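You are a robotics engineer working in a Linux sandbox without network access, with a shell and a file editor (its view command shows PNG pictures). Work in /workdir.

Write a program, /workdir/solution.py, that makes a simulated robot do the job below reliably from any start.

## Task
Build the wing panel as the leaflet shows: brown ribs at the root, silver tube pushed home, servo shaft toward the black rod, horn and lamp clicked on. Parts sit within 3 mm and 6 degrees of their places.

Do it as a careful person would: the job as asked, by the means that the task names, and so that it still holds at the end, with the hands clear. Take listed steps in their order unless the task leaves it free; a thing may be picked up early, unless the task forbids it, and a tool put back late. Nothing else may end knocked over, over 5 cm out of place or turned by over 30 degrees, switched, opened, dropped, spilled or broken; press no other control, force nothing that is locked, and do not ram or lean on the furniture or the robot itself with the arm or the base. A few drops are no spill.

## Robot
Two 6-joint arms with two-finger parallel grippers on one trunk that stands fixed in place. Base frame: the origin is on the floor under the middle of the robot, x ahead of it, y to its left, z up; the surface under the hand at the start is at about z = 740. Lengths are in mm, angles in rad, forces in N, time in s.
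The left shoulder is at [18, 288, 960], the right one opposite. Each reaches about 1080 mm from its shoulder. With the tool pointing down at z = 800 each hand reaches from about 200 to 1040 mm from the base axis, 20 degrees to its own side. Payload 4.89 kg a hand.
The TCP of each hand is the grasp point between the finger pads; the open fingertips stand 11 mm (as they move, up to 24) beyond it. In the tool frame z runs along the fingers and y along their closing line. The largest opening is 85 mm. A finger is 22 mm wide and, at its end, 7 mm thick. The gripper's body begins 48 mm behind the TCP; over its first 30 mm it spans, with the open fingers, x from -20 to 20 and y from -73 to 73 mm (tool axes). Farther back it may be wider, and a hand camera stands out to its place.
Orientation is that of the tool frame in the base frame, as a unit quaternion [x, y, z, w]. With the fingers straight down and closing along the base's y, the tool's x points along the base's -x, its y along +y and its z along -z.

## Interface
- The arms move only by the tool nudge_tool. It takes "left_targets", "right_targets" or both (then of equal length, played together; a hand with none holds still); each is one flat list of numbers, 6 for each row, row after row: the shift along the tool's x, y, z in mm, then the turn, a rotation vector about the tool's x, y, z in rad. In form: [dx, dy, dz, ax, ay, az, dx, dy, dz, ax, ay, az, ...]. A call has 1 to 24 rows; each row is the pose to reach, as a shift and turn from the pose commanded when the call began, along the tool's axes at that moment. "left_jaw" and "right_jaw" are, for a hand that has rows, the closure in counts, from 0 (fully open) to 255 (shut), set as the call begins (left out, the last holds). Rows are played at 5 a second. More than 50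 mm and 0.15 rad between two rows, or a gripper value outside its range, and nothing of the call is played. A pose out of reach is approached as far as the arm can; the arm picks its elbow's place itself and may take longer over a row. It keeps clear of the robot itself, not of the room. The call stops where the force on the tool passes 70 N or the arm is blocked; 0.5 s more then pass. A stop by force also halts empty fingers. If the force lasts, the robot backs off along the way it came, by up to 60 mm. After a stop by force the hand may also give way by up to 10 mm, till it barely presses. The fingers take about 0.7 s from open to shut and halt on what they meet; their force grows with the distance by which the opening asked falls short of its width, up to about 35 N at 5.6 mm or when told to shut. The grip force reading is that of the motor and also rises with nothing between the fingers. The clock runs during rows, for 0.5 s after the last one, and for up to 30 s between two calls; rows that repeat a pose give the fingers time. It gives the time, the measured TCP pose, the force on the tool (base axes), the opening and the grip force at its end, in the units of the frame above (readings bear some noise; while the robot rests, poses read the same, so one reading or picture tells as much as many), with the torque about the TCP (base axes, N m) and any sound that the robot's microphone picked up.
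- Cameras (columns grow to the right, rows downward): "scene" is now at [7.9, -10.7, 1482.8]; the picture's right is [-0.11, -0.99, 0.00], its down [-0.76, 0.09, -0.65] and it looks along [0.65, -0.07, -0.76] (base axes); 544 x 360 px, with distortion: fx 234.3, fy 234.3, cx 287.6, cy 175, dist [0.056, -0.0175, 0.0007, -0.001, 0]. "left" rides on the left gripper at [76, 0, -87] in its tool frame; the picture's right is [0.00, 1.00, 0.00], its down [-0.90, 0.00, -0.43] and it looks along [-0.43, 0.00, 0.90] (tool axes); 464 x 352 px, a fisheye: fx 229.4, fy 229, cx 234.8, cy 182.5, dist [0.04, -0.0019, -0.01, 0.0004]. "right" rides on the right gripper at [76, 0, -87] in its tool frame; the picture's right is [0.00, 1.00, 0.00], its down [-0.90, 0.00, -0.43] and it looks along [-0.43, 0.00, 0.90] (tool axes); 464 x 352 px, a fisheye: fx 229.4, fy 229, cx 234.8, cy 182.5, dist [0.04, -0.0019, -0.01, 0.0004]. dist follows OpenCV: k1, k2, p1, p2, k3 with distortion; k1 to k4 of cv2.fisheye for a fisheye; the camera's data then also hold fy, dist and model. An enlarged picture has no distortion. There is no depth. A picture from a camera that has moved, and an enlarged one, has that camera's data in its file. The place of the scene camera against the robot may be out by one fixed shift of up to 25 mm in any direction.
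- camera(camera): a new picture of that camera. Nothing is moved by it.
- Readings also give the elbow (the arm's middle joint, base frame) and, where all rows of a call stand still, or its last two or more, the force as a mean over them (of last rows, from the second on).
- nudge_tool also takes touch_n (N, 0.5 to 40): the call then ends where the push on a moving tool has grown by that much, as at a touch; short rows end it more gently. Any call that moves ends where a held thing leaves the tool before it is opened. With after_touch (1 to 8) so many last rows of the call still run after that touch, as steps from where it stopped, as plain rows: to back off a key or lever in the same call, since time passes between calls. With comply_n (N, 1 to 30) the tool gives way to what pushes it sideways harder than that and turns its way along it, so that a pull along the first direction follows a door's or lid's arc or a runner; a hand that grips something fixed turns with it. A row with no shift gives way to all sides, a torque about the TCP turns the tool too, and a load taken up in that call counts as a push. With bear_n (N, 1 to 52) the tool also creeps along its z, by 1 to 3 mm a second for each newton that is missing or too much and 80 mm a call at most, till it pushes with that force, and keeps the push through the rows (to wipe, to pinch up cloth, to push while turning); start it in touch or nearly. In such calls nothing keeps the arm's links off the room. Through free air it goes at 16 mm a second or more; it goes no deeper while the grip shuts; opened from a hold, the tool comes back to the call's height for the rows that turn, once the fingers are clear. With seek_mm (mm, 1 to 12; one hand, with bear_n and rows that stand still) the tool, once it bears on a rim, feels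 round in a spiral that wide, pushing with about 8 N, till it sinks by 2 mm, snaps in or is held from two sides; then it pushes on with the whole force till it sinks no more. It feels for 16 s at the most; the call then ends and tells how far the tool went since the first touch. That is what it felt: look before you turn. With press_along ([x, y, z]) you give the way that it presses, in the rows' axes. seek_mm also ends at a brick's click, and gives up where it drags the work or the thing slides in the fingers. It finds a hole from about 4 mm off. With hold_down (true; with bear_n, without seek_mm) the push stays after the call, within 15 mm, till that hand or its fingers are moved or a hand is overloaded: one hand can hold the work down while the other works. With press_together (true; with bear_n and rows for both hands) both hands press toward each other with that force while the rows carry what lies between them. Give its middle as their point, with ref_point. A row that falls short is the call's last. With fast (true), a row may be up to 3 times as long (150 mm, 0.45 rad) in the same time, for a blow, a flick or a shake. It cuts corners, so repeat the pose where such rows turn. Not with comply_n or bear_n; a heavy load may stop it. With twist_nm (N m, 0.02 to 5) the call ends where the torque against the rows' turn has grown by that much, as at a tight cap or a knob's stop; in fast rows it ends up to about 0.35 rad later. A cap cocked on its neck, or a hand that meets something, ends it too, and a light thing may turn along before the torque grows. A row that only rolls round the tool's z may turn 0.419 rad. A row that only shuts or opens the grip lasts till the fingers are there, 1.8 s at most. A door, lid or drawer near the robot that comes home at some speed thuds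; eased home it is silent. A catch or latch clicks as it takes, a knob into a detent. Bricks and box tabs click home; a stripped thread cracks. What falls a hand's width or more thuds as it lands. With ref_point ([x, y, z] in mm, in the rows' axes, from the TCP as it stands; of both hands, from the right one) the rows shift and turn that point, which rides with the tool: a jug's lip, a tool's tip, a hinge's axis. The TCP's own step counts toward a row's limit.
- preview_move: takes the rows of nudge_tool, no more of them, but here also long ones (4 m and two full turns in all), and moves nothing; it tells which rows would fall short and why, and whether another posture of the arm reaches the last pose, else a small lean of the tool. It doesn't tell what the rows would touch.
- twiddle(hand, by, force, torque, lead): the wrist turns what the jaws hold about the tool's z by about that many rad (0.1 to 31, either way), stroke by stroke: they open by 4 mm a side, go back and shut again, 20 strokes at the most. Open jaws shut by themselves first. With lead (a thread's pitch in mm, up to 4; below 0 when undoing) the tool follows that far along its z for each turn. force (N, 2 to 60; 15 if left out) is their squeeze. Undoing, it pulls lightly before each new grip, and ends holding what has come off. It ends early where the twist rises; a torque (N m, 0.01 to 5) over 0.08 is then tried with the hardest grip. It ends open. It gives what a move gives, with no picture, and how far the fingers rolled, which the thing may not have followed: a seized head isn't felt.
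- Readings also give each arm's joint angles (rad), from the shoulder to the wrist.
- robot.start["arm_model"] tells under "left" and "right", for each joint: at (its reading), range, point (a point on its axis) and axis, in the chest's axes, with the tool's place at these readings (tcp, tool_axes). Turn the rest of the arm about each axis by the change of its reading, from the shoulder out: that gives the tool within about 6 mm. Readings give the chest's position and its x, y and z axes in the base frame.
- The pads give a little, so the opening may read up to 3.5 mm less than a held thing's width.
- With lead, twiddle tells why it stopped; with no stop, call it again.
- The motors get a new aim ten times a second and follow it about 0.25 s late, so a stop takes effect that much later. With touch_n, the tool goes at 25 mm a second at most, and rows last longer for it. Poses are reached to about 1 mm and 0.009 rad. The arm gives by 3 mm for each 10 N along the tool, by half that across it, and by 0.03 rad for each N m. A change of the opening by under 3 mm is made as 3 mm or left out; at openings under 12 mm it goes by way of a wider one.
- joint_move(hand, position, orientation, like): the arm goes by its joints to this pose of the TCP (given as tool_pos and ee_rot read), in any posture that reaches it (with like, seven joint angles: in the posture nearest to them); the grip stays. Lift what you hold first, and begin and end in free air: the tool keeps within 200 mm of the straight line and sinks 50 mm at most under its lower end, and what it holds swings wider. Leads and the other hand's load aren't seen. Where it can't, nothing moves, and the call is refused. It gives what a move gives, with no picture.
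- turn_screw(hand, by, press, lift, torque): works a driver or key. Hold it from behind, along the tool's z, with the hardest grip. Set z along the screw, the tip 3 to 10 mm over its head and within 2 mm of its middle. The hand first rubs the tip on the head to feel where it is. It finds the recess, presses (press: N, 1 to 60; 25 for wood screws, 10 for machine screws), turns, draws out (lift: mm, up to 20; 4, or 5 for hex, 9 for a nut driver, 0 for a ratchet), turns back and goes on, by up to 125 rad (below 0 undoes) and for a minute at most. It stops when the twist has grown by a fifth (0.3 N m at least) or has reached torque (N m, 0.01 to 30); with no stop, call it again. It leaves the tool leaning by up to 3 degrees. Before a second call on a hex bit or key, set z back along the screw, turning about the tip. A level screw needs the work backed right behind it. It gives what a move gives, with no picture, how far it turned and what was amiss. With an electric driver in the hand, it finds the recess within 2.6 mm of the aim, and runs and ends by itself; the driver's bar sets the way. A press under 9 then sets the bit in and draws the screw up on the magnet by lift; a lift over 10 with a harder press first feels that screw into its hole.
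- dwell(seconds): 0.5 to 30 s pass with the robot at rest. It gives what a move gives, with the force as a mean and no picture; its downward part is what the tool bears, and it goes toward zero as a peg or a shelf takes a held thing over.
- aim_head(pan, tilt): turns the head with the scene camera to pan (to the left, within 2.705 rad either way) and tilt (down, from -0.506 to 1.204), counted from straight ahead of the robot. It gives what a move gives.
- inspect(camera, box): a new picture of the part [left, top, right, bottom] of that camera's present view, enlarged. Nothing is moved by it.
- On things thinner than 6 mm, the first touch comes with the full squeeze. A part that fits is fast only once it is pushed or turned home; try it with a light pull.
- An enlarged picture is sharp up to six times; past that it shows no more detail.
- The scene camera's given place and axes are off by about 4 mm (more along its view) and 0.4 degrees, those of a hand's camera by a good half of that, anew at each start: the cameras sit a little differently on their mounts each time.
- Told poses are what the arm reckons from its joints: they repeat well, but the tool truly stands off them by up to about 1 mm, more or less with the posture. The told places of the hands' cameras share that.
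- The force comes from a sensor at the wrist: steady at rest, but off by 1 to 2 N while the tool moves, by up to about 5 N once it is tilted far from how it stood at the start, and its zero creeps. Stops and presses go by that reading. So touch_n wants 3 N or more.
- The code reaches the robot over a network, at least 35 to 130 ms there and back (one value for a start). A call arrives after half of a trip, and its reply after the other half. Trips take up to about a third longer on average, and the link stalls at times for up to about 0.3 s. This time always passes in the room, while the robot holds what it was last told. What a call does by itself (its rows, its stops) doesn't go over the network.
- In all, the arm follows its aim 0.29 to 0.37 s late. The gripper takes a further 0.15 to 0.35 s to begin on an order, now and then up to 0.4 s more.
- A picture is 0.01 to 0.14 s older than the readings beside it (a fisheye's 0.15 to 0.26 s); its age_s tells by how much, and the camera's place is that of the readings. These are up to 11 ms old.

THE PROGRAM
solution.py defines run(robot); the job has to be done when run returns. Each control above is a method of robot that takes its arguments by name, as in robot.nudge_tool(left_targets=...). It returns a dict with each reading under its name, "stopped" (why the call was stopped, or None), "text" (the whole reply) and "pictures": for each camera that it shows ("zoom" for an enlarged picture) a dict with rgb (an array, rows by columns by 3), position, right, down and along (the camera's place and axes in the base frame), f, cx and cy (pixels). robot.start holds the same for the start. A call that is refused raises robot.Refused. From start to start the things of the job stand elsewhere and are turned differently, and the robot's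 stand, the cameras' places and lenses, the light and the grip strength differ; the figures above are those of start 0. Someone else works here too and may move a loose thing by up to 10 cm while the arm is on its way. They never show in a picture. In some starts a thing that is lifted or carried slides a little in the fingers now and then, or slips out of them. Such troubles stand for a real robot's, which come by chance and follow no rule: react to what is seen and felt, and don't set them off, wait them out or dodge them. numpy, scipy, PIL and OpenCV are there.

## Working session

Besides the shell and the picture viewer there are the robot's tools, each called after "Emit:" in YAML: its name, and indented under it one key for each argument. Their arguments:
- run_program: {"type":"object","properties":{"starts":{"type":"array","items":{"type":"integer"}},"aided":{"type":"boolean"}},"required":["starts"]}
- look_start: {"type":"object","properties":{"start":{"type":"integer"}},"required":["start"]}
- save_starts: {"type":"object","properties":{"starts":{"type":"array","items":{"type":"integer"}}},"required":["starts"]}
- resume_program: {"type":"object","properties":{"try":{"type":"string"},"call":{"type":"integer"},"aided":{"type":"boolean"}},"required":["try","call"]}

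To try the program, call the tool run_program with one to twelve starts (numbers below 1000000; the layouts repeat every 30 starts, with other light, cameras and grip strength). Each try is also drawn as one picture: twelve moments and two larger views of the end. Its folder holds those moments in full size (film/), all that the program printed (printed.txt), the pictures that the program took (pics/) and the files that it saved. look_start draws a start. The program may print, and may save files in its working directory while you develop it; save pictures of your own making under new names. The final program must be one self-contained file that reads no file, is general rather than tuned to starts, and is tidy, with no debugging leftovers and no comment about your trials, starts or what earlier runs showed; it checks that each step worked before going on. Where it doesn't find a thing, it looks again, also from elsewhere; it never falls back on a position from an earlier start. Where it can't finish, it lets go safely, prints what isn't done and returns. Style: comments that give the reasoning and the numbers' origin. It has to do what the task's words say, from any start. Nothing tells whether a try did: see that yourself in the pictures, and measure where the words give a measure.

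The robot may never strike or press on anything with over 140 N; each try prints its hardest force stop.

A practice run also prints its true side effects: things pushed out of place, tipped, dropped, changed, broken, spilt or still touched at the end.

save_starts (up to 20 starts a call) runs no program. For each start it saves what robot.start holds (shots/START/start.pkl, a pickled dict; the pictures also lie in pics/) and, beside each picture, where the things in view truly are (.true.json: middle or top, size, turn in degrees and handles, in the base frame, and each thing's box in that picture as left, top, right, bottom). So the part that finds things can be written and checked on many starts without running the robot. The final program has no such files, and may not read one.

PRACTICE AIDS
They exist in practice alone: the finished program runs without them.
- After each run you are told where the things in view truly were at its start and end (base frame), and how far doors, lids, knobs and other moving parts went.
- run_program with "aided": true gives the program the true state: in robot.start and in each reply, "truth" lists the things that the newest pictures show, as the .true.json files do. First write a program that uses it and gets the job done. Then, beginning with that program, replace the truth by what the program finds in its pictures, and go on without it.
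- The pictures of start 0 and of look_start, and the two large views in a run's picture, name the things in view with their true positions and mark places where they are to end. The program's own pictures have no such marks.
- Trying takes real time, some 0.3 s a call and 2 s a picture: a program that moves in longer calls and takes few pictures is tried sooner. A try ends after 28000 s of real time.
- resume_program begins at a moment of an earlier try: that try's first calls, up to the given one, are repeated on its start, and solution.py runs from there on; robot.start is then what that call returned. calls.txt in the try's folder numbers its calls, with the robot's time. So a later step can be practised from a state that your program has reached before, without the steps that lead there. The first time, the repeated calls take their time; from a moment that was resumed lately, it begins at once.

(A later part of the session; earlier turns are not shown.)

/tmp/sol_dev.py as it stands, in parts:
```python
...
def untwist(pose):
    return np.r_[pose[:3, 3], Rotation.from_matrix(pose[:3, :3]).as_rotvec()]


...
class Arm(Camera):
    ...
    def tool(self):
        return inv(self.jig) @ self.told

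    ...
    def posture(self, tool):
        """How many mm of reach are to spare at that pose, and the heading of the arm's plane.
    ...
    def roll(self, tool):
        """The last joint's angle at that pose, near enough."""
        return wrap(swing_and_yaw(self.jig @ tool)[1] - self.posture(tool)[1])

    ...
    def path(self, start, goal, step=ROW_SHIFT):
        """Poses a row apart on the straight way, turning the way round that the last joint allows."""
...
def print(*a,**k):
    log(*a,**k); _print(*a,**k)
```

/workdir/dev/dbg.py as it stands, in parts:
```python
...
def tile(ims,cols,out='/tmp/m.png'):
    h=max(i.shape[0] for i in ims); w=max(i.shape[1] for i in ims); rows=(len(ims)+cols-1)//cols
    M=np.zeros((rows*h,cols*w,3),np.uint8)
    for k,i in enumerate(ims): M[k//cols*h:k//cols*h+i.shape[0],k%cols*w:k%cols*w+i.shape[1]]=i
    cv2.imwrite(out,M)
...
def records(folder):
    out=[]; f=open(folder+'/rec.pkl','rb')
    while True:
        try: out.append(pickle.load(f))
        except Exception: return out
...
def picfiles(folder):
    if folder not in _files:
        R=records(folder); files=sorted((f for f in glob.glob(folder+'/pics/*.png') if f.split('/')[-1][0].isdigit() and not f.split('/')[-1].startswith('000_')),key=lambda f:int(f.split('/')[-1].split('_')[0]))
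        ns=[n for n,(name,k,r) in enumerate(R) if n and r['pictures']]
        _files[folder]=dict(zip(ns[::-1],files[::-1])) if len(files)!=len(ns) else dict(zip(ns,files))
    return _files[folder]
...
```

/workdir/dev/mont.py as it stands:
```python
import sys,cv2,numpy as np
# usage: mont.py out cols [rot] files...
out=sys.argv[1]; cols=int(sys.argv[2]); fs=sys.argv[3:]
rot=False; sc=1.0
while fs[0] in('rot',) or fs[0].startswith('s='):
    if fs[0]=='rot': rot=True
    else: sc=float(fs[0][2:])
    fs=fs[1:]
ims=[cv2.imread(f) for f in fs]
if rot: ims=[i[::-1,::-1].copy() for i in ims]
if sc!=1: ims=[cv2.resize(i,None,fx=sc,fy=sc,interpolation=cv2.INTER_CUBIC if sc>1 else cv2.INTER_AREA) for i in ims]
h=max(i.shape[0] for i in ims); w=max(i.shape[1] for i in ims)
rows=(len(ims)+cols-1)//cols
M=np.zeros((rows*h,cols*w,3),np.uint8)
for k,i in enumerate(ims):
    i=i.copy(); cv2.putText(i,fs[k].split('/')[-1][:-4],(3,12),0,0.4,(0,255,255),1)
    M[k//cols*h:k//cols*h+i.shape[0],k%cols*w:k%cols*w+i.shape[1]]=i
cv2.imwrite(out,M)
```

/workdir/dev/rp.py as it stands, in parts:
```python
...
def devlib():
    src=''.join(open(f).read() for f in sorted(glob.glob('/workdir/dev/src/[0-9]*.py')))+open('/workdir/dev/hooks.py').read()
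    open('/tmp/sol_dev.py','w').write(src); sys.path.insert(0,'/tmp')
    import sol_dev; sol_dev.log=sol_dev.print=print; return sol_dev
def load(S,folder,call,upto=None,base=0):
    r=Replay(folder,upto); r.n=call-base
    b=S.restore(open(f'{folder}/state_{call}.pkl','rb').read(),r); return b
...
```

View /tmp/m.png

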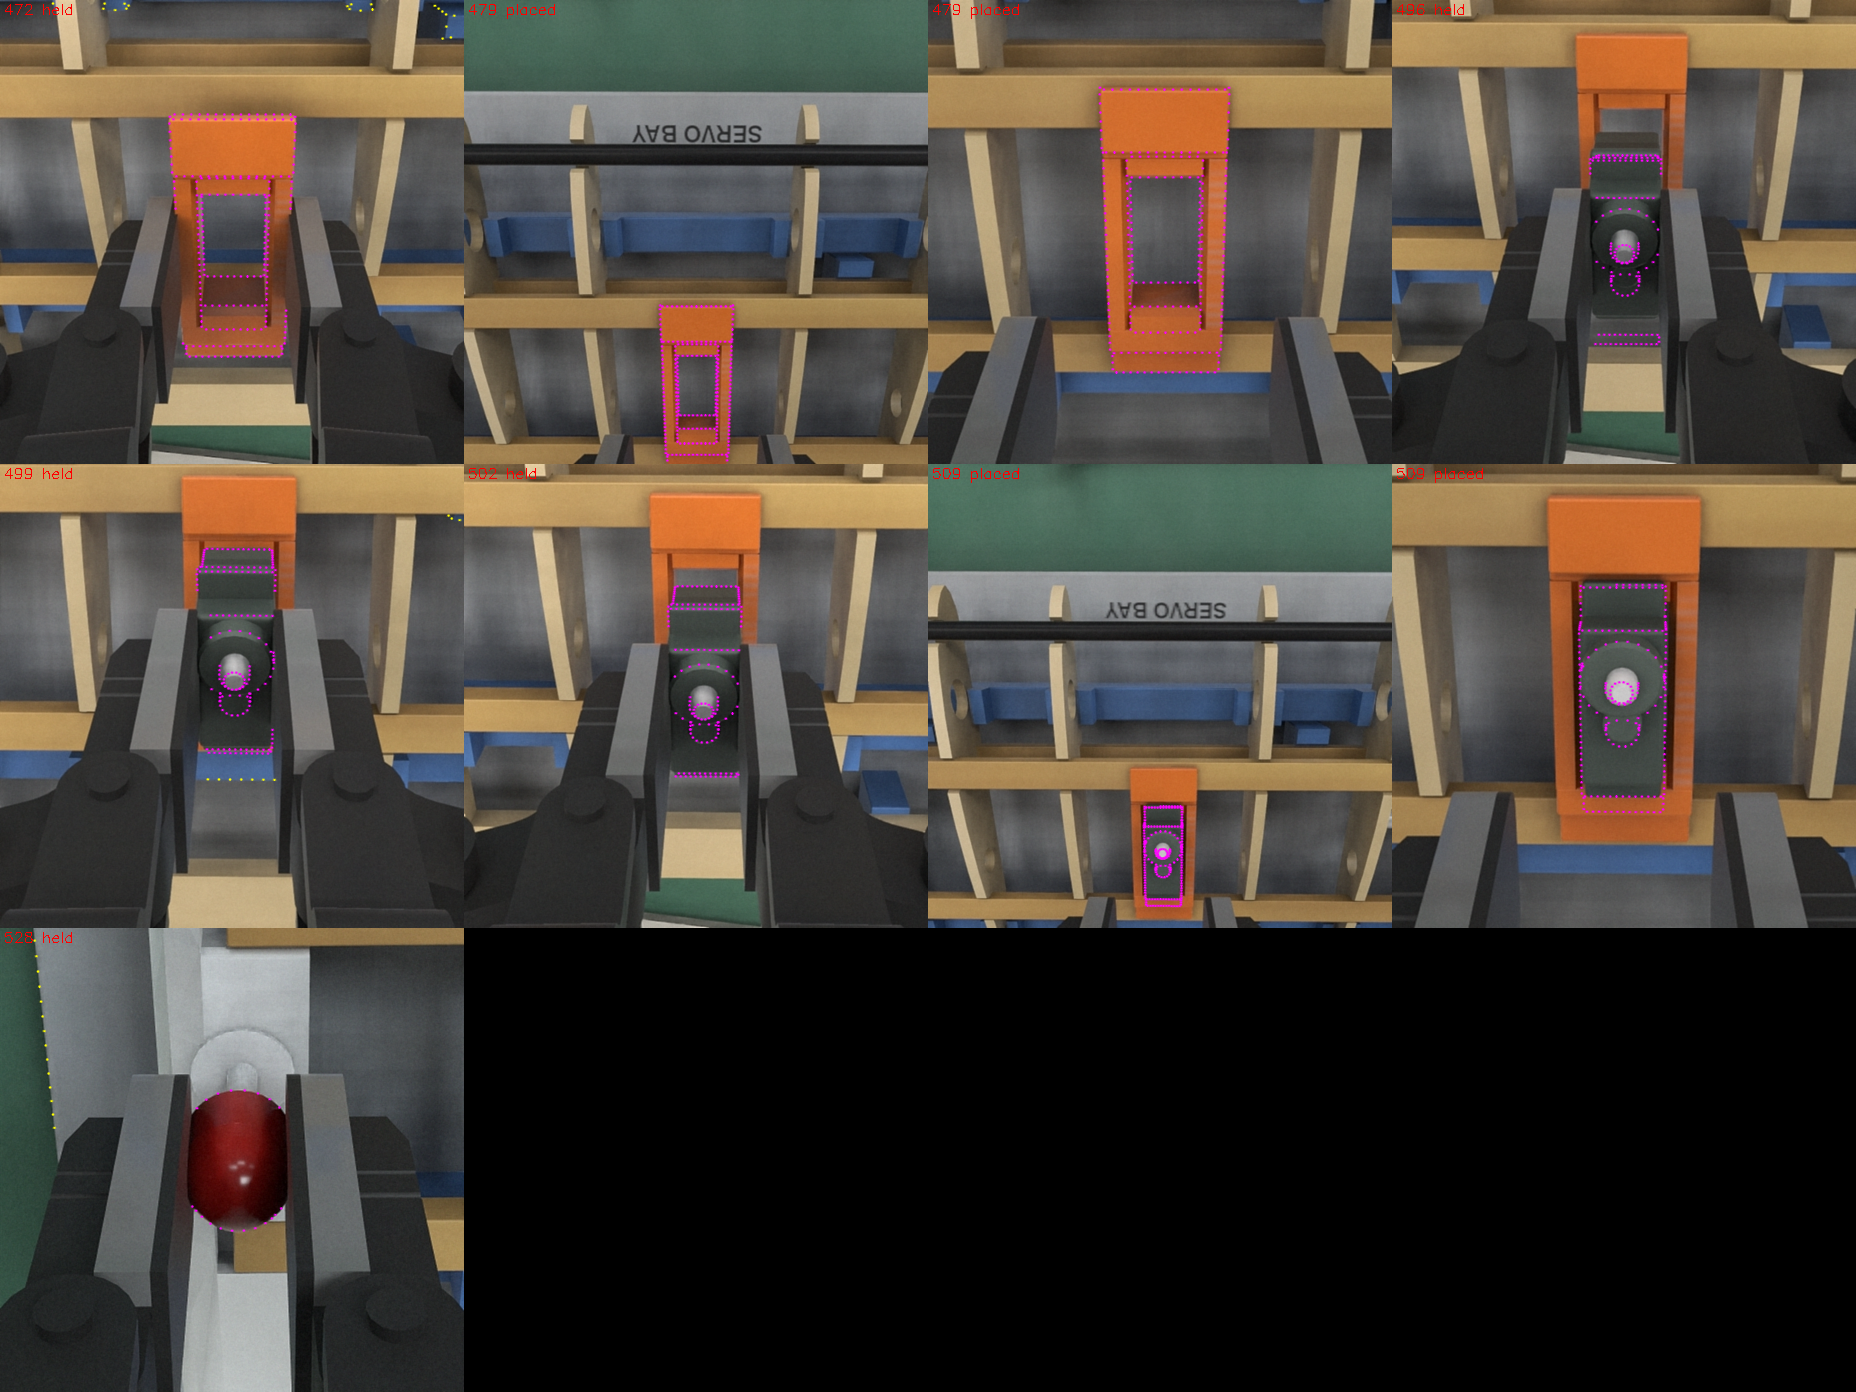

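```bash
cd /workdir && python dev/rp.py runs/018_start6 538 621 4 0.9 held,placed,base 2>&1 | tail -1 | cut -c1-200; grep -A12 "== rib 1" runs/018_start0/log.txt | cut -c1-200; grep -A14 "== wing tip" runs/018_start0/log.txt | cut -c1-200;  sed -n '/== silver tube/,$p' runs/018_start0/log.txt | cut -c1-200
```

```text
   placed [ 1.08 -0.8  -0.   -0.14  5.66  0.2 ] 0.69
== rib 1 call 69 t 97.9
     ways [0.68, 0.56]
   sight [-1.29 -0.11  0.13 -0.02 -0.03 -0.08] 0.64
   plan right [ 0.  0. 10.] lean 0.0 roll 0.02 -0.5
   closed 4.0 miss [ 0.12 -0.15 -0.44  0.09  0.07 -0.05] force [-0.2, 0.2, 0.4]
rib 1: the brown rib slipped out of the fingers
   DROP at [-0.32 -0.23 55.9  -0.    0.    0.  ]
     ways [0.68, 0.56]
   sight [-0.52 -0.27  0.09 -0.   -0.01  0.24] 0.64
   plan right [ 0.  0. 10.] lean 0.0 roll 0.02 -0.5
   closed 4.0 miss [-0.12  0.05  0.15 -0.    0.08  0.24] force [0.2, 0.3, 0.4]
rib 1: the brown rib slipped out of the fingers
   DROP at [ 0.34 -0.13 25.    0.   -0.    0.11]
== wing tip call 279 t 336.3
     ways [0.61, 0.38]
   sight [-3.22  0.92  0.11 -0.02 -0.14 -0.12] 0.57
   plan right [0. 0. 8.] lean 0.0 roll 0.65 -0.09
   closed 22.0 miss [-0.32 -0.07  0.45 -0.01 -0.13 -0.07] force [0.4, -0.5, 0.6]
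   held [-2.06  0.23 -0.5  -0.14  1.15  0.19] 0.42 [0.42, 0.42] jig [716.48 114.64 739.77   0.    -0.11   0.36]
   held [ 0.   -0.23  0.09 -0.07  0.28 -0.02] 0.4 [0.38, 0.41] jig [716.45 114.54 740.17   0.    -0.11   0.41]
   at entry [ 0.35  0.1  12.3   0.01  0.3  -0.24] [0.4, -0.4, 0.0]
   feel True [-0.02  0.5   5.7   0.01  0.41 -0.24] [0.4, 0.0, 2.6]
   held [ 1.86  0.02  0.22 -0.02 -0.82  0.08] 0.45 [0.44, 0.45] jig [716.47 114.75 740.17   0.    -0.11   0.39]
   held [-0.11  0.03  0.11 -0.03 -0.25 -0.01] 0.45 [0.44, 0.45] jig [716.39 114.75 740.14   0.    -0.11   0.38]
   at entry [ 0.06 -0.59 12.26  0.07 -0.31  0.43] [0.0, -0.1, -0.4]
   feel True [ 0.12 -0.32  6.16  0.18 -0.09  0.2 ] [0.5, 0.2, 1.3]
   held [ 0.06 -0.13  0.16  0.11  0.23 -0.05] 0.45 [0.43, 0.46] jig [716.52 114.75 740.26   0.    -0.11   0.38]
   at entry [-0.18 -0.96 11.7  -0.29 -0.31  0.15] [-0.2, -0.3, -0.2]
== silver tube call 475 t 538.7
     ways [0.79, 0.75]
   sight [ 0.26  0.73 -0.12  0.   -0.11 -0.39] 0.71
   plan left [87.  0.  1.] lean 0.0 roll -0.13 -1.4
   closed 14.0 miss [-0.11  0.06 -0.92 -0.01  0.18 -0.04] force [-0.1, -0.5, 0.9]
silver tube: the fingers did not close on the silver tube
     ways [0.75, 0.69]
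   sight [-0.15 -0.98 -0.02  0.   -0.02 -0.41] 0.68
   plan left [87.  0.  1.] lean 0.0 roll -0.14 -1.4
   closed 14.0 miss [-0.36  0.18 -0.62 -0.02  0.05  0.24] force [0.0, -0.5, 1.6]
silver tube: the fingers did not close on the silver tube
     ways [0.72, 0.69]
   sight [-0.33 -0.55 -0.11 -0.   -0.13 -0.59] 0.65
   plan left [87.  0.  1.] lean 0.0 roll -0.15 -1.4
   closed 14.0 miss [ 0.12  0.33 -0.73 -0.02 -0.08 -0.  ] force [0.5, -0.6, 1.0]
silver tube: the fingers did not close on the silver tube
     ways [0.72, 0.69]
   sight [-0.25 -1.24 -0.03  0.   -0.02 -0.75] 0.59
   plan left [87.  0.  1.] lean 0.0 roll -0.12 1.75
   closed 7.6 miss [ 0.07  0.29  0.17 -0.02 -0.1  -0.3 ] force [0.1, -0.8, 1.4]
   held [-2.1  -1.5   0.56  0.13 -0.36 -0.15] 0.41 [0.3, 0.46] jig [719.46 115.28 738.51  -0.02   0.03  -0.2 ]
   held [-0.49 -0.43  0.02  0.04 -0.21  0.28] 0.43 [0.31, 0.48] jig [719.46 115.28 738.51  -0.02   0.03  -0.2 ]
   at entry [137.94   0.22  -0.33   0.06  -0.09   0.17] [-0.2, -0.5, 1.1]
   feel False [100.44  -0.51  -0.45   0.06  -0.09   0.17] [-0.1, 0.2, 0.5]
   feel False [55.04 -0.27 -0.56  0.06 -0.09  0.17] [0.4, -0.1, 0.4]
   feel False [ 9.54 -0.13 -0.08  0.06 -0.09  0.17] [0.0, 0.0, 0.5]
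   feel False [-1.16 -0.53 -0.18  0.06 -0.09  0.33] [-0.3, 1.5, 0.8]
   placed [ 0.18  0.23 -0.83 -0.02  0.03 -0.02] 0.52
== servo mount call 567 t 643.5
     ways [0.68, 0.5]
   sight [-0.72 -0.69  0.22 -0.01  0.17 -0.18] 0.64
   plan left [-8.    0.    4.79] lean 11.0 roll -0.01 -2.68
   closed 23.6 miss [ 0.03 -0.34  0.12  0.04 -0.23  0.19] force [0.0, -0.5, 1.1]
   held [ 4.52  0.53 -2.3  -0.05 -9.95  0.38] 0.32 [0.32] jig [719.26 115.76 738.71  -0.02   0.03  -0.16]
   spars [-0.32 -0.    0.   -0.    0.    0.  ]
   held [-0.64 -0.11 -0.73  0.15  0.25 -0.17] 0.34 [0.34] jig [719.17 115.81 738.69  -0.02   0.03  -0.21]
   spars [-0.06 -0.   -0.    0.    0.    0.  ]
   at entry [ 0.46  1.66 13.78 -0.09 -5.33  0.36] [0.0, -1.0, 0.5]
   feel True [ 2.25  3.13  8.36 -0.19 -8.21  0.49] [-0.3, -0.4, 0.1]
   held [-0.9  -0.01 -0.2  -0.21  0.15  0.29] 0.35 [0.35] jig [719.23 115.5  739.57  -0.02   0.03  -0.18]
   spars [-0.48  0.   -0.    0.   -0.    0.  ]
   at entry [-1.58  2.58 14.67 -0.38 -4.48  0.27] [-0.5, -0.4, 0.1]
   feel True [-1.34  3.72  6.81 -0.5  -6.34  0.29] [-0.5, -1.2, 1.5]
   held [-0.2   0.06  0.07 -0.19  0.2  -0.  ] 0.34 [0.34] jig [718.69 116.21 737.74  -0.02   0.03  -0.21]
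   spars [-0.82 -0.    0.   -0.    0.   -0.  ]
   at entry [-2.09  2.84 14.95 -0.58 -4.28  0.29] [-0.2, -0.4, 0.6]
   feel True [-2.53  4.99  8.49 -0.52 -6.37  0.63] [-0.5, -1.0, 0.7]
   held [-0.75  0.1   0.3  -0.41 -1.04 -0.17] 0.37 [0.37] jig [718.84 116.61 737.32  -0.02   0.03  -0.19]
   spars [-1.12 -0.    0.   -0.   -0.   -0.  ]
   held [ 1.03 -0.48 -0.08  0.34  1.13 -0.4 ] 0.35 [0.35] jig [719.23 115.72 738.79  -0.02   0.03  -0.16]
   spars [-0.72  0.   -0.    0.   -0.   -0.  ]
   held [-0.06  0.29 -0.05 -0.17 -0.12  0.4 ] 0.34 [0.34] jig [719.58 115.63 738.78  -0.02   0.03  -0.16]
   spars [-1.08  0.   -0.    0.   -0.   -0.  ]
   at entry [-4.32  3.61 14.93 -0.99 -4.42  0.33] [-0.3, -0.2, 0.3]
   feel True [-5.96  5.73  8.08 -1.33 -6.51  0.39] [-0.5, -0.7, 1.1]
servo mount: the servo mount does not go home
     ways [0.54, 0.5]
   sight [-2.19 -0.73  0.08 -0.01  0.01 -0.75] 0.5
   plan left [8.  0.  6.5] lean 23.0 roll -0.02 -0.86
   closed 23.6 miss [-0.03 -0.45 -0.47 -0.13  0.14  0.17] force [0.3, 0.2, 1.3]
   held [-0.3  -0.8   0.97  0.07  5.74 -0.11] 0.54 [0.54] jig [719.91 115.11 739.22  -0.02   0.03  -0.03]
   spars [0. 0. 0. 0. 0. 0.]
servo mount: the left arm fell short
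nudge_tool was refused: row 1 steps farther than a row can; nothing moved
```

View /tmp/m.png

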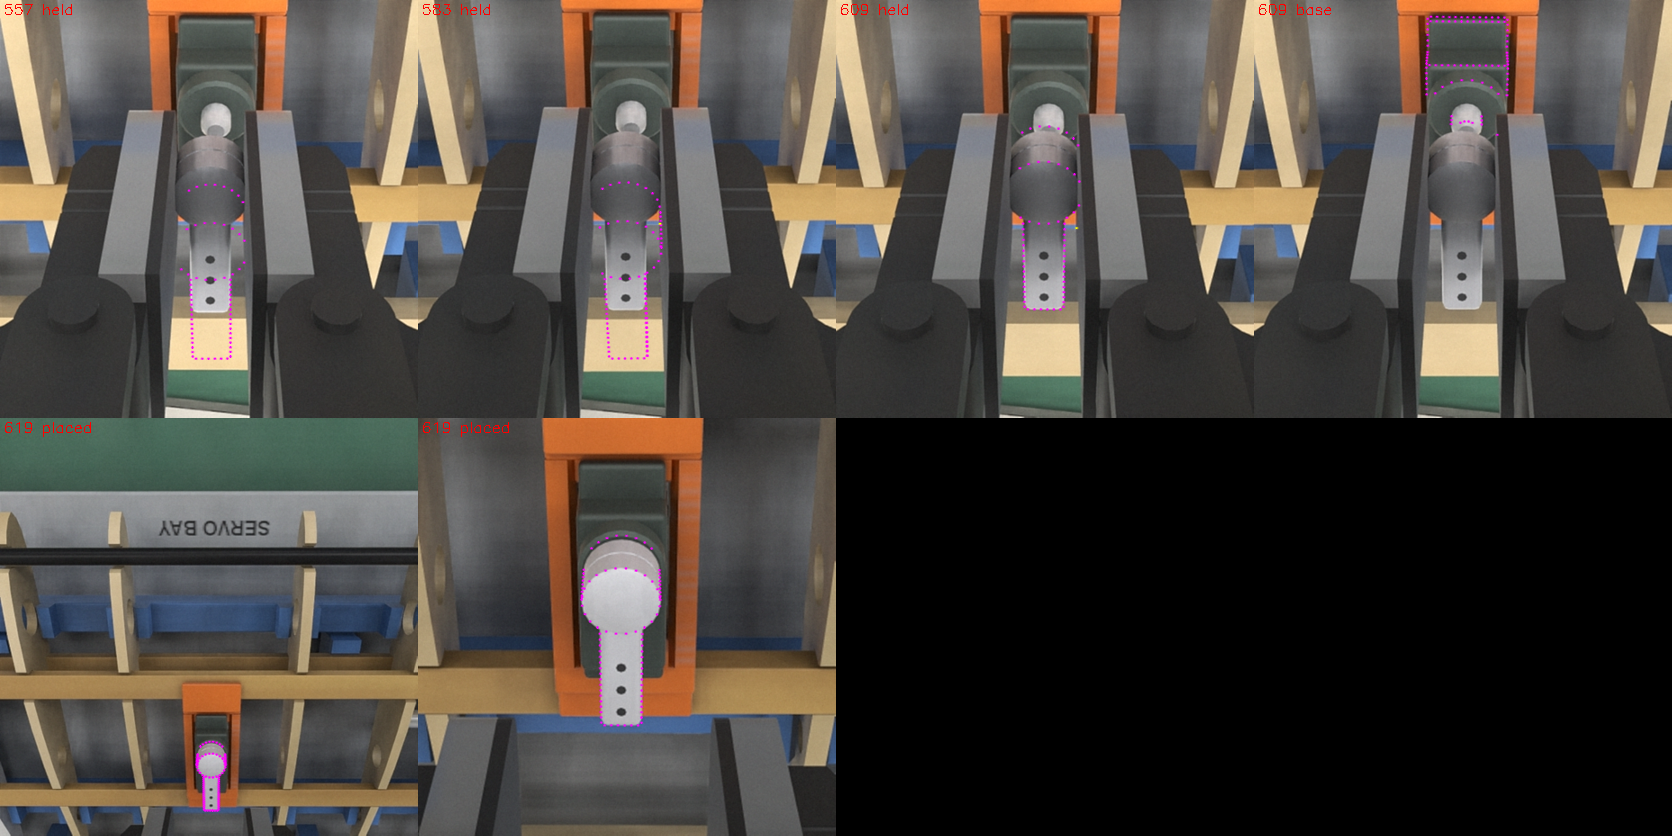

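```bash
cd /workdir && python dev/rp.py runs/018_start0 279 310 4 0.85 held 2>&1 | tail -1 | cut -c1-200; cp /tmp/m.png /tmp/m1.png;  python dev/rp.py runs/018_start0 475 486 4 0.85 sight 2>&1 | tail -1 | cut -c1-200; python dev/mont.py /tmp/m2.png 1 /tmp/m1.png /tmp/m.png; python - <<'EOF'
import sys; sys.path.insert(0,'/workdir/dev')
from dbg import *
R=records('/workdir/runs/018_start0')
for n,(name,k,r) in enumerate(R):
    t=[l for l in r['text'].split('\n') if not l.startswith(('clock','left','right','chest','head'))]
    if name=='nudge_tool' and t and n>560 and 'touch_n' not in k: print(n,r['left_tool_pos'],r['left_ee_rot'],r['left_joint angles'],t)
print(R[0][2].keys())
print(pickle.load(open('shots/0/start.pkl','rb'))['arm_model']['left'])
EOF
grep -A22 "== wing tip" runs/018_start0/log.txt | tail -8 | cut -c1-150
```

```text
end of record
end of record
dict_keys(['stopped', 'text', 'clock', 'left_tool_pos', 'left_ee_rot', 'left_wrist_force', 'left_moment', 'left_width', 'left_gripper_force', 'left_joint angles', 'left_elbow', 'right_tool_pos', 'right_ee_rot', 'right_wrist_force', 'right_moment', 'right_width', 'right_gripper_force', 'right_joint angles', 'right_elbow', 'chest position', 'chest axes', 'head pan, tilt', 'truth', 'pictures'])
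{'at': [0.30561, 0.15586, 0.0, 1.59069, 1.74725, 1.57062, 0.30578], 'range': [[-2.96706, 2.96706], [-1.65806, 1.95477], [0.0, 0.0], [0.03491, 2.86234], [-1.15192, 4.76475], [-2.96706, 2.96706], [-3.05433, 3.05433]], 'point': [[60.0, 420.0, 0.0], [18.5, 288.4, 0.0], [18.5, 288.4, 0.0], [120.8, 393.5, 419.8], [488.9, 277.3, 351.3], [450.7, 156.2, 351.3], [546.1, 126.1, 251.3]], 'axis': [[0.0, 0.0, -1.0], [0.3009, 0.9537, 0.0], [0.0, 0.0, 0.0], [0.3009, 0.9537, 0.0], [-0.3009, -0.9537, 0.0], [0.9537, -0.3009, 0.0007], [-0.0006, 0.0004, 1.0]], 'slides': [False, False, False, False, False, False, False], 'tcp': [546.2, 126.0, 109.3], 'tool_axes': [[-1.0, -0.0001, -0.0006], [-0.0001, 1.0, -0.0004], [0.0006, -0.0004, -1.0]]}
   feel True [-0.09 -0.56  4.3  -0.29 -0.31  0.15] [0.3, -0.3, 3.3]
   held [ 0.1   0.12 -0.01 -0.13 -0.07  0.02] 0.44 [0.43, 0.43] jig [716.61 114.67 740.15   0.    -0.11   0.39]
   at entry [ 0.76 -0.45 11.6   0.16 -0.04  0.17] [-0.2, 0.0, 0.3]
   feel True [ 0.55 -0.21  0.4   0.05  0.3   0.17] [0.3, -0.5, 0.7]
   placed [ 0.59 -0.14  0.75  0.46 -0.1   0.22] 0.47
== front top spar call 327 t 384.8
     ways [0.66, 0.62]
   sight [-1.79  0.92  0.    0.   -0.01  0.07] 0.56
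```

View /tmp/m2.png

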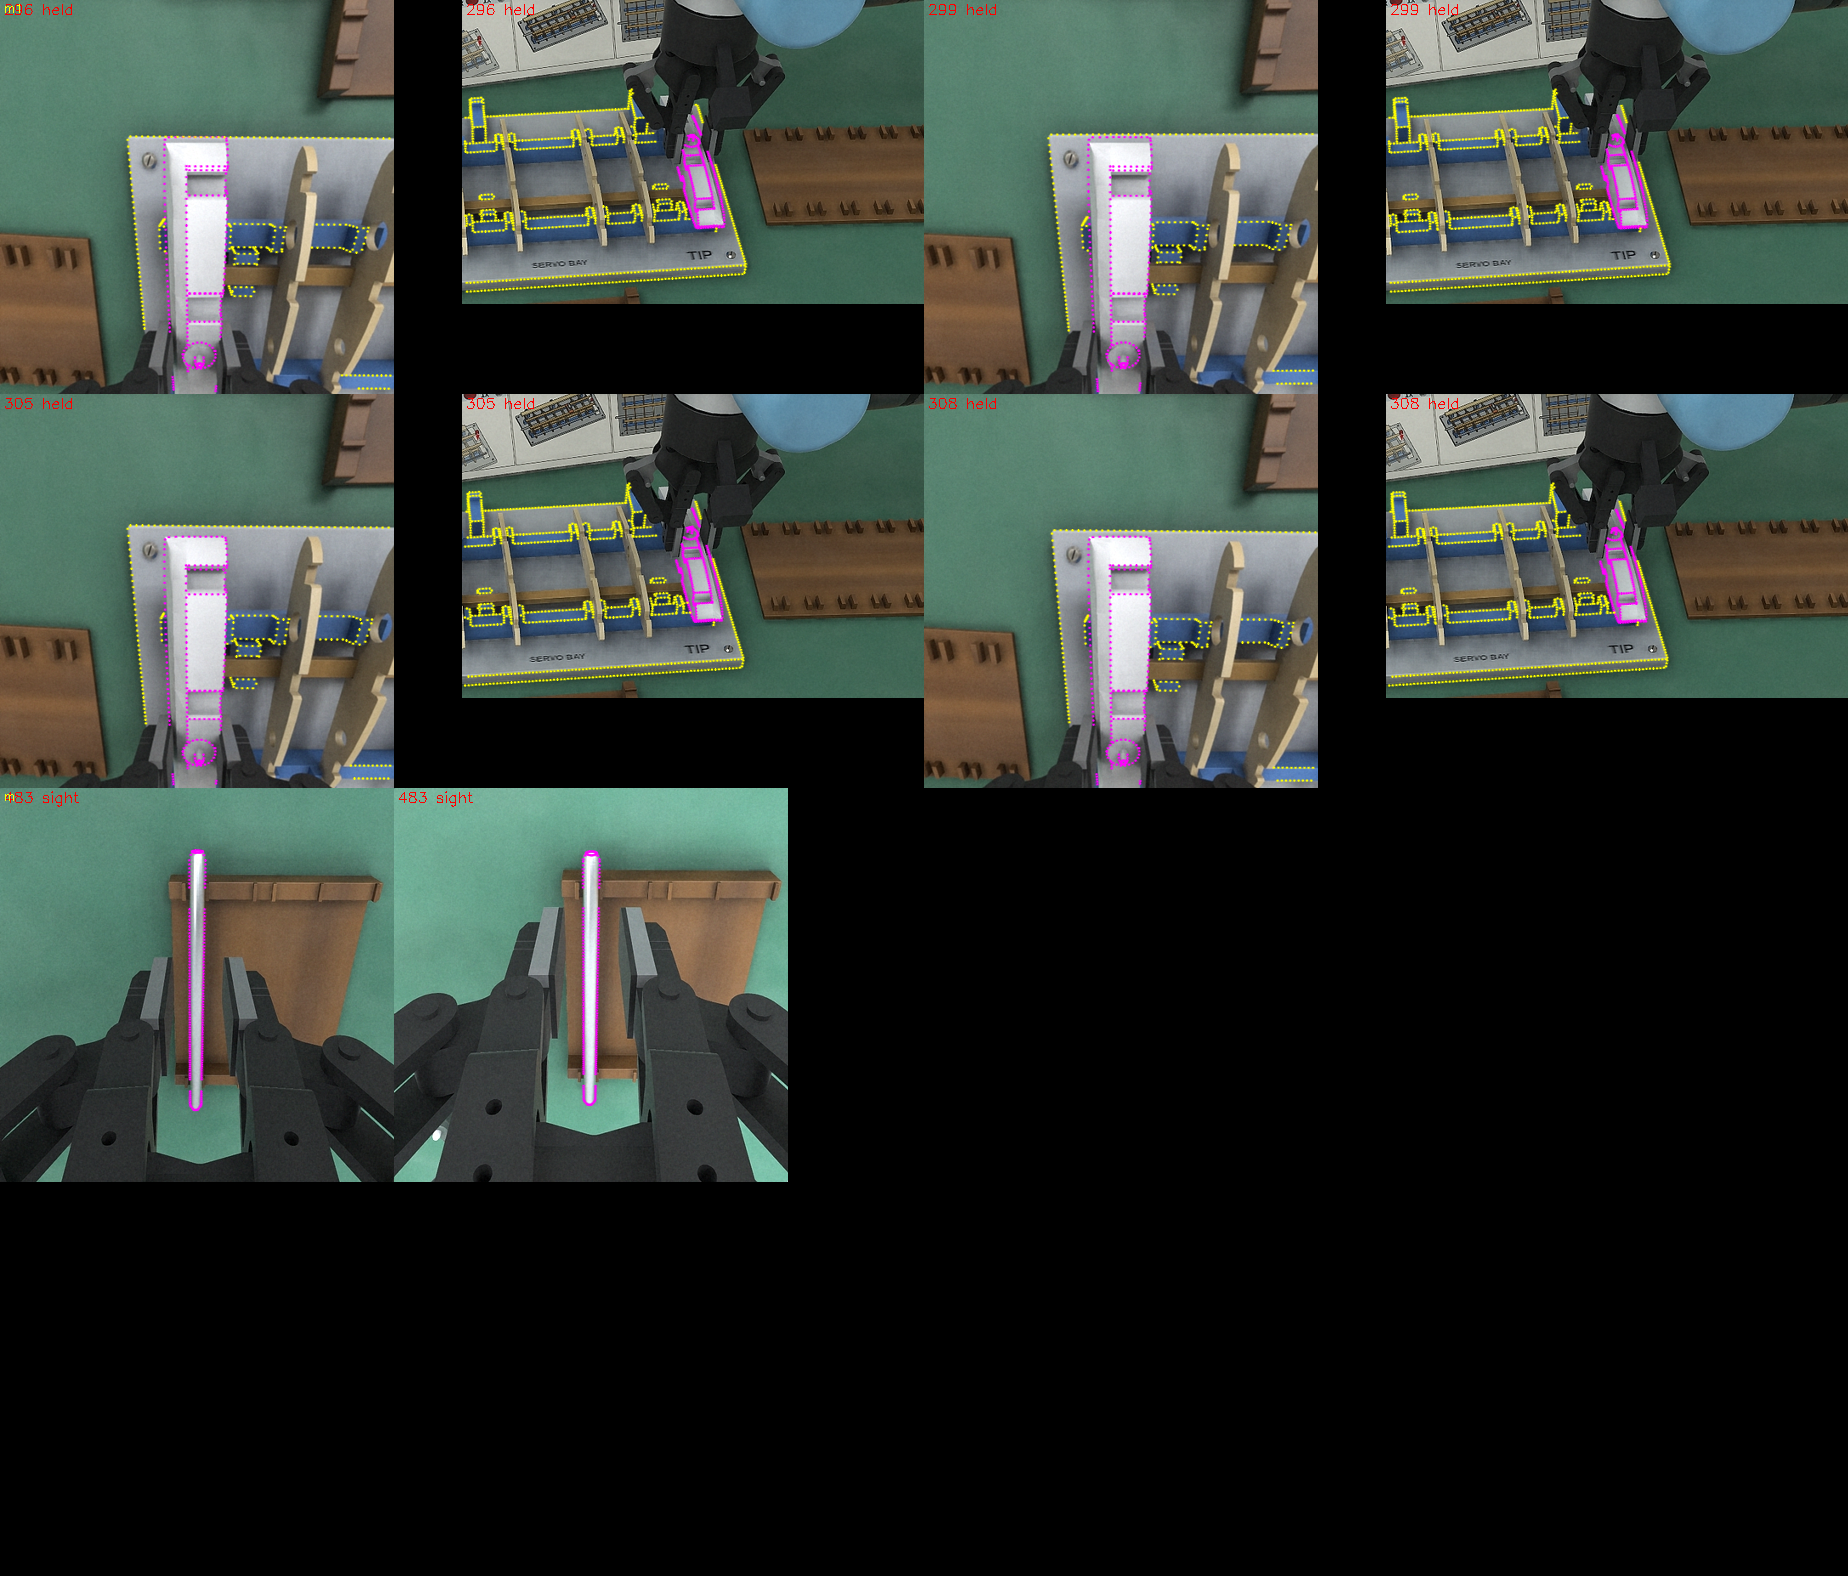

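```bash
cd /workdir && python - <<'EOF'
import sys; sys.path.insert(0,'/workdir/dev')
from rp import *
S=devlib(); b=load(S,'runs/018_start0',567); arm=b.left
R=records('/workdir/runs/018_start0')
for n,(name,k,r) in enumerate(R):
    if name=='nudge_tool' and (582<n<596 or n>636) and 'left_targets' in k:
        b.link.reply=r; print(n,len(k['left_targets'])//6,np.array(k['left_targets'][-6:]).round(2),r['left_tool_pos'],(S.untwist(arm.tool@S.DOWN)[3:]*57.3).round(),r['left_joint angles'],np.round(arm.posture(arm.tool),2),round(arm.roll(arm.tool),2))
EOF
```

```text
583 5 [-22.32  43.95   0.14   0.02  -0.06   0.47] [668.5, -98.6, 849.0] [ -18.   -0. -179.] [0.506, 0.963, 0.0, 0.862, 1.646, 1.471, -2.646] [74.37 -0.51] -2.64
584 3 [ 75.18  -0.   -15.55  -0.    -0.    -0.  ] [744.9, -98.6, 848.4] [ -18.   -0. -179.] [0.466, 1.216, 0.0, 0.365, 1.398, 1.478, -2.684] [13.45 -0.47] -2.68
585 2 [ 2.19  0.   10.59 -0.   -0.    0.  ] [745.1, -99.0, 838.1] [ -18.   -0. -179.] [0.466, 1.218, 0.0, 0.387, 1.422, 1.478, -2.684] [15.26 -0.47] -2.68
586 2 [ 1.22  0.    5.88 -0.   -0.   -0.  ] [745.0, -99.0, 831.9] [ -18.   -0. -179.] [0.466, 1.22, 0.0, 0.4, 1.436, 1.478, -2.684] [16.35 -0.47] -2.68
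589 3 [ 0.32  0.57 -3.44  0.   -0.17  0.01] [743.2, -98.3, 833.6] [ -26.   -0. -178.] [0.456, 1.389, 0.0, 0.044, 1.175, 1.442, -2.704] [ 0.31 -0.46] -2.69
592 2 [ 1.66 -0.21  2.89 -0.    0.   -0.  ] [744.0, -97.9, 829.9] [ -25.   -0. -178.] [0.456, 1.349, 0.0, 0.136, 1.232, 1.445, -2.702] [ 1.75 -0.46] -2.69
593 12 [ 6.35 -0.04 16.2  -0.    0.    0.  ] [744.2, -96.4, 824.2] [ -21.   -1. -179.] [0.459, 1.237, 0.0, 0.384, 1.415, 1.464, -2.693] [14.6  -0.46] -2.68
594 2 [ -2.65   0.07 -11.33   0.     0.    -0.  ] [743.4, -96.6, 835.8] [ -21.   -1. -179.] [0.459, 1.244, 0.0, 0.337, 1.37, 1.461, -2.695] [11.6  -0.46] -2.68
595 3 [ 2.24  3.2  -0.51  0.01 -0.14  0.01] [742.6, -97.1, 835.4] [ -27.   -1. -178.] [0.452, 1.389, 0.0, 0.037, 1.161, 1.433, -2.71] [-0.26 -0.45] -2.69
637 2 [ 6.65 -0.17 27.25  0.    0.    0.  ] [976.7, 222.0, 790.8] [ -0. -14.  -5.] [0.07, 1.208, 0.0, 0.642, 2.087, 1.574, -0.021] [41.25 -0.07] -0.02
638 8 [ 5.71 -0.15 23.4   0.    0.   -0.  ] [976.2, 221.7, 766.9] [ -0. -14.  -5.] [0.07, 1.234, 0.0, 0.651, 2.122, 1.574, -0.021] [42.62 -0.07] -0.02
639 1 [-0.03 -0.45 -0.47 -0.    0.    0.  ] [976.2, 221.7, 766.9] [ -0. -14.  -5.] [0.07, 1.234, 0.0, 0.651, 2.122, 1.574, -0.021] [42.62 -0.07] -0.02
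640 1 [0. 0. 0. 0. 0. 0.] [976.2, 221.7, 766.9] [ -0. -14.  -5.] [0.07, 1.234, 0.0, 0.651, 2.122, 1.574, -0.021] [42.62 -0.07] -0.02
641 2 [ -5.87   0.23 -24.3    0.     0.     0.  ] [976.1, 221.3, 791.9] [ -0. -14.  -5.] [0.072, 1.206, 0.0, 0.644, 2.087, 1.574, -0.021] [41.62 -0.07] -0.02
642 3 [-13.23   0.09 -55.12   0.    -0.     0.  ] [975.8, 221.3, 848.6] [ -0. -14.  -5.] [0.072, 1.152, 0.0, 0.604, 1.993, 1.574, -0.021] [36.66 -0.07] -0.02
644 8 [296.13 -26.49 -71.75   0.     0.    -0.  ] [669.7, 222.7, 848.3] [ -0. -13.  -5.] [0.106, 0.478, 0.0, 1.876, 2.592, 1.583, 0.014] [332.38  -0.11] 0.02
645 16 [  21.22 -542.9   -10.17    0.47   -0.14    1.41] [598.0, -316.1, 849.5] [-18. -18. -89.] [0.712, 1.023, 0.0, 0.901, 2.19, 1.269, -0.82] [81.21 -0.71] -0.86
646 3 [25.53 -0.   60.8   0.   -0.    0.  ] [598.4, -316.2, 783.1] [-18. -18. -89.] [0.712, 1.101, 0.0, 0.925, 2.292, 1.271, -0.82] [85.23 -0.71] -0.86
647 2 [ 2.32 -0.    5.53 -0.    0.   -0.  ] [598.2, -316.1, 777.1] [-18. -18. -89.] [0.712, 1.11, 0.0, 0.925, 2.3, 1.271, -0.82] [85.57 -0.71] -0.86
650 5 [ -3.13 150.5    0.1   -0.     0.1   -0.  ] [706.6, -317.8, 778.0] [-14. -15. -89.] [0.651, 1.497, 0.0, 0.084, 1.785, 1.314, -0.892] [ 0.56 -0.65] -0.92
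```

```bash
cd /workdir && python dev/rp.py runs/018_start0 567 651 4 1 held,sight 2>&1 | tail -1 | cut -c1-200; python - <<'EOF'
import cv2
m=cv2.imread('/tmp/m.png'); h=464
t=[m[r*h:(r+1)*h,c*h:(c+1)*h] for r in range(m.shape[0]//h) for c in range(4)]
t=[x for x in t if x.any()]
import numpy as np
cv2.imwrite('/tmp/m.png',np.hstack([t[0],t[1],t[2],t[-1]]))
EOF
```

```text
end of record
```

View /tmp/m.png

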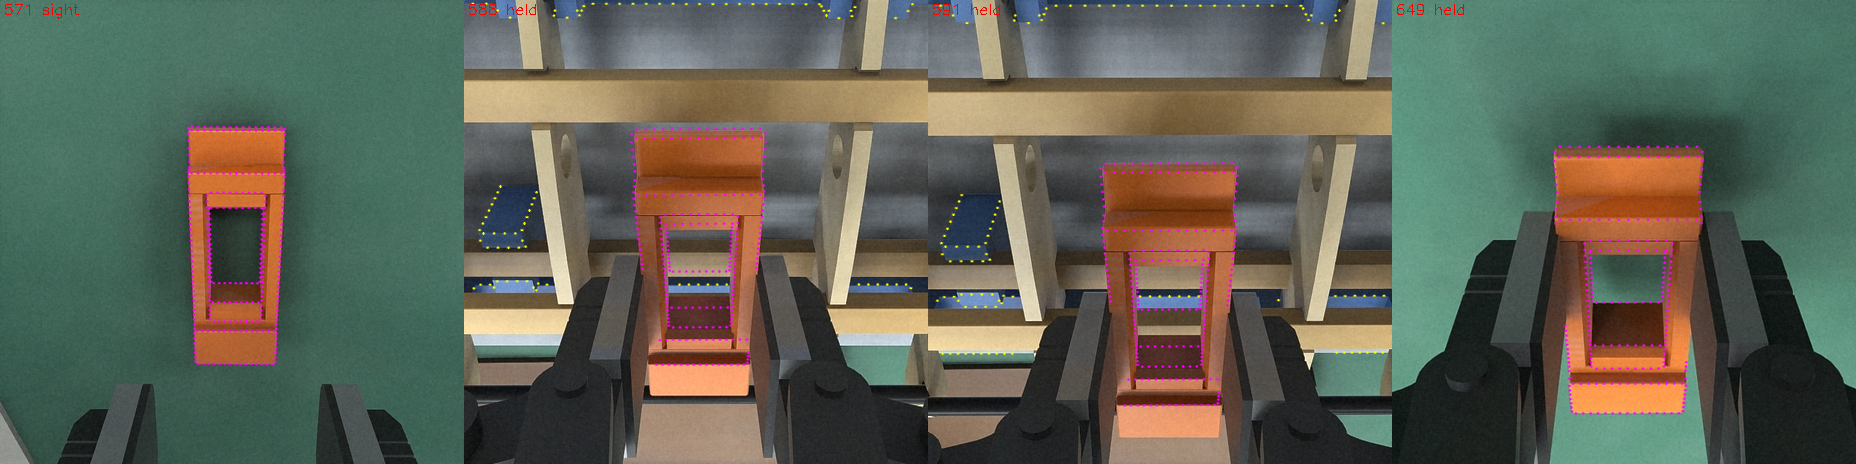

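```bash
cd /workdir && python - <<'EOF'
import sys; sys.path.insert(0,'/workdir/dev')
from dbg import *
a=picfiles('runs/018_start6'); b=picfiles('runs/018_start0')
ims=[]
for f,(x0,y0,x1,y1) in ((a[479],(150,70,320,390)),(a[509],(140,20,330,390)),(b[571],(160,110,320,380)),(b[649],(140,130,330,430))):
    im=cv2.imread(f)[y0:y1,x0:x1]; k=900/im.shape[0]; im=cv2.resize(im,None,fx=k,fy=k,interpolation=cv2.INTER_CUBIC)
    ims.append(im)
tile(ims,4)
EOF
```

```text
(no output)
```

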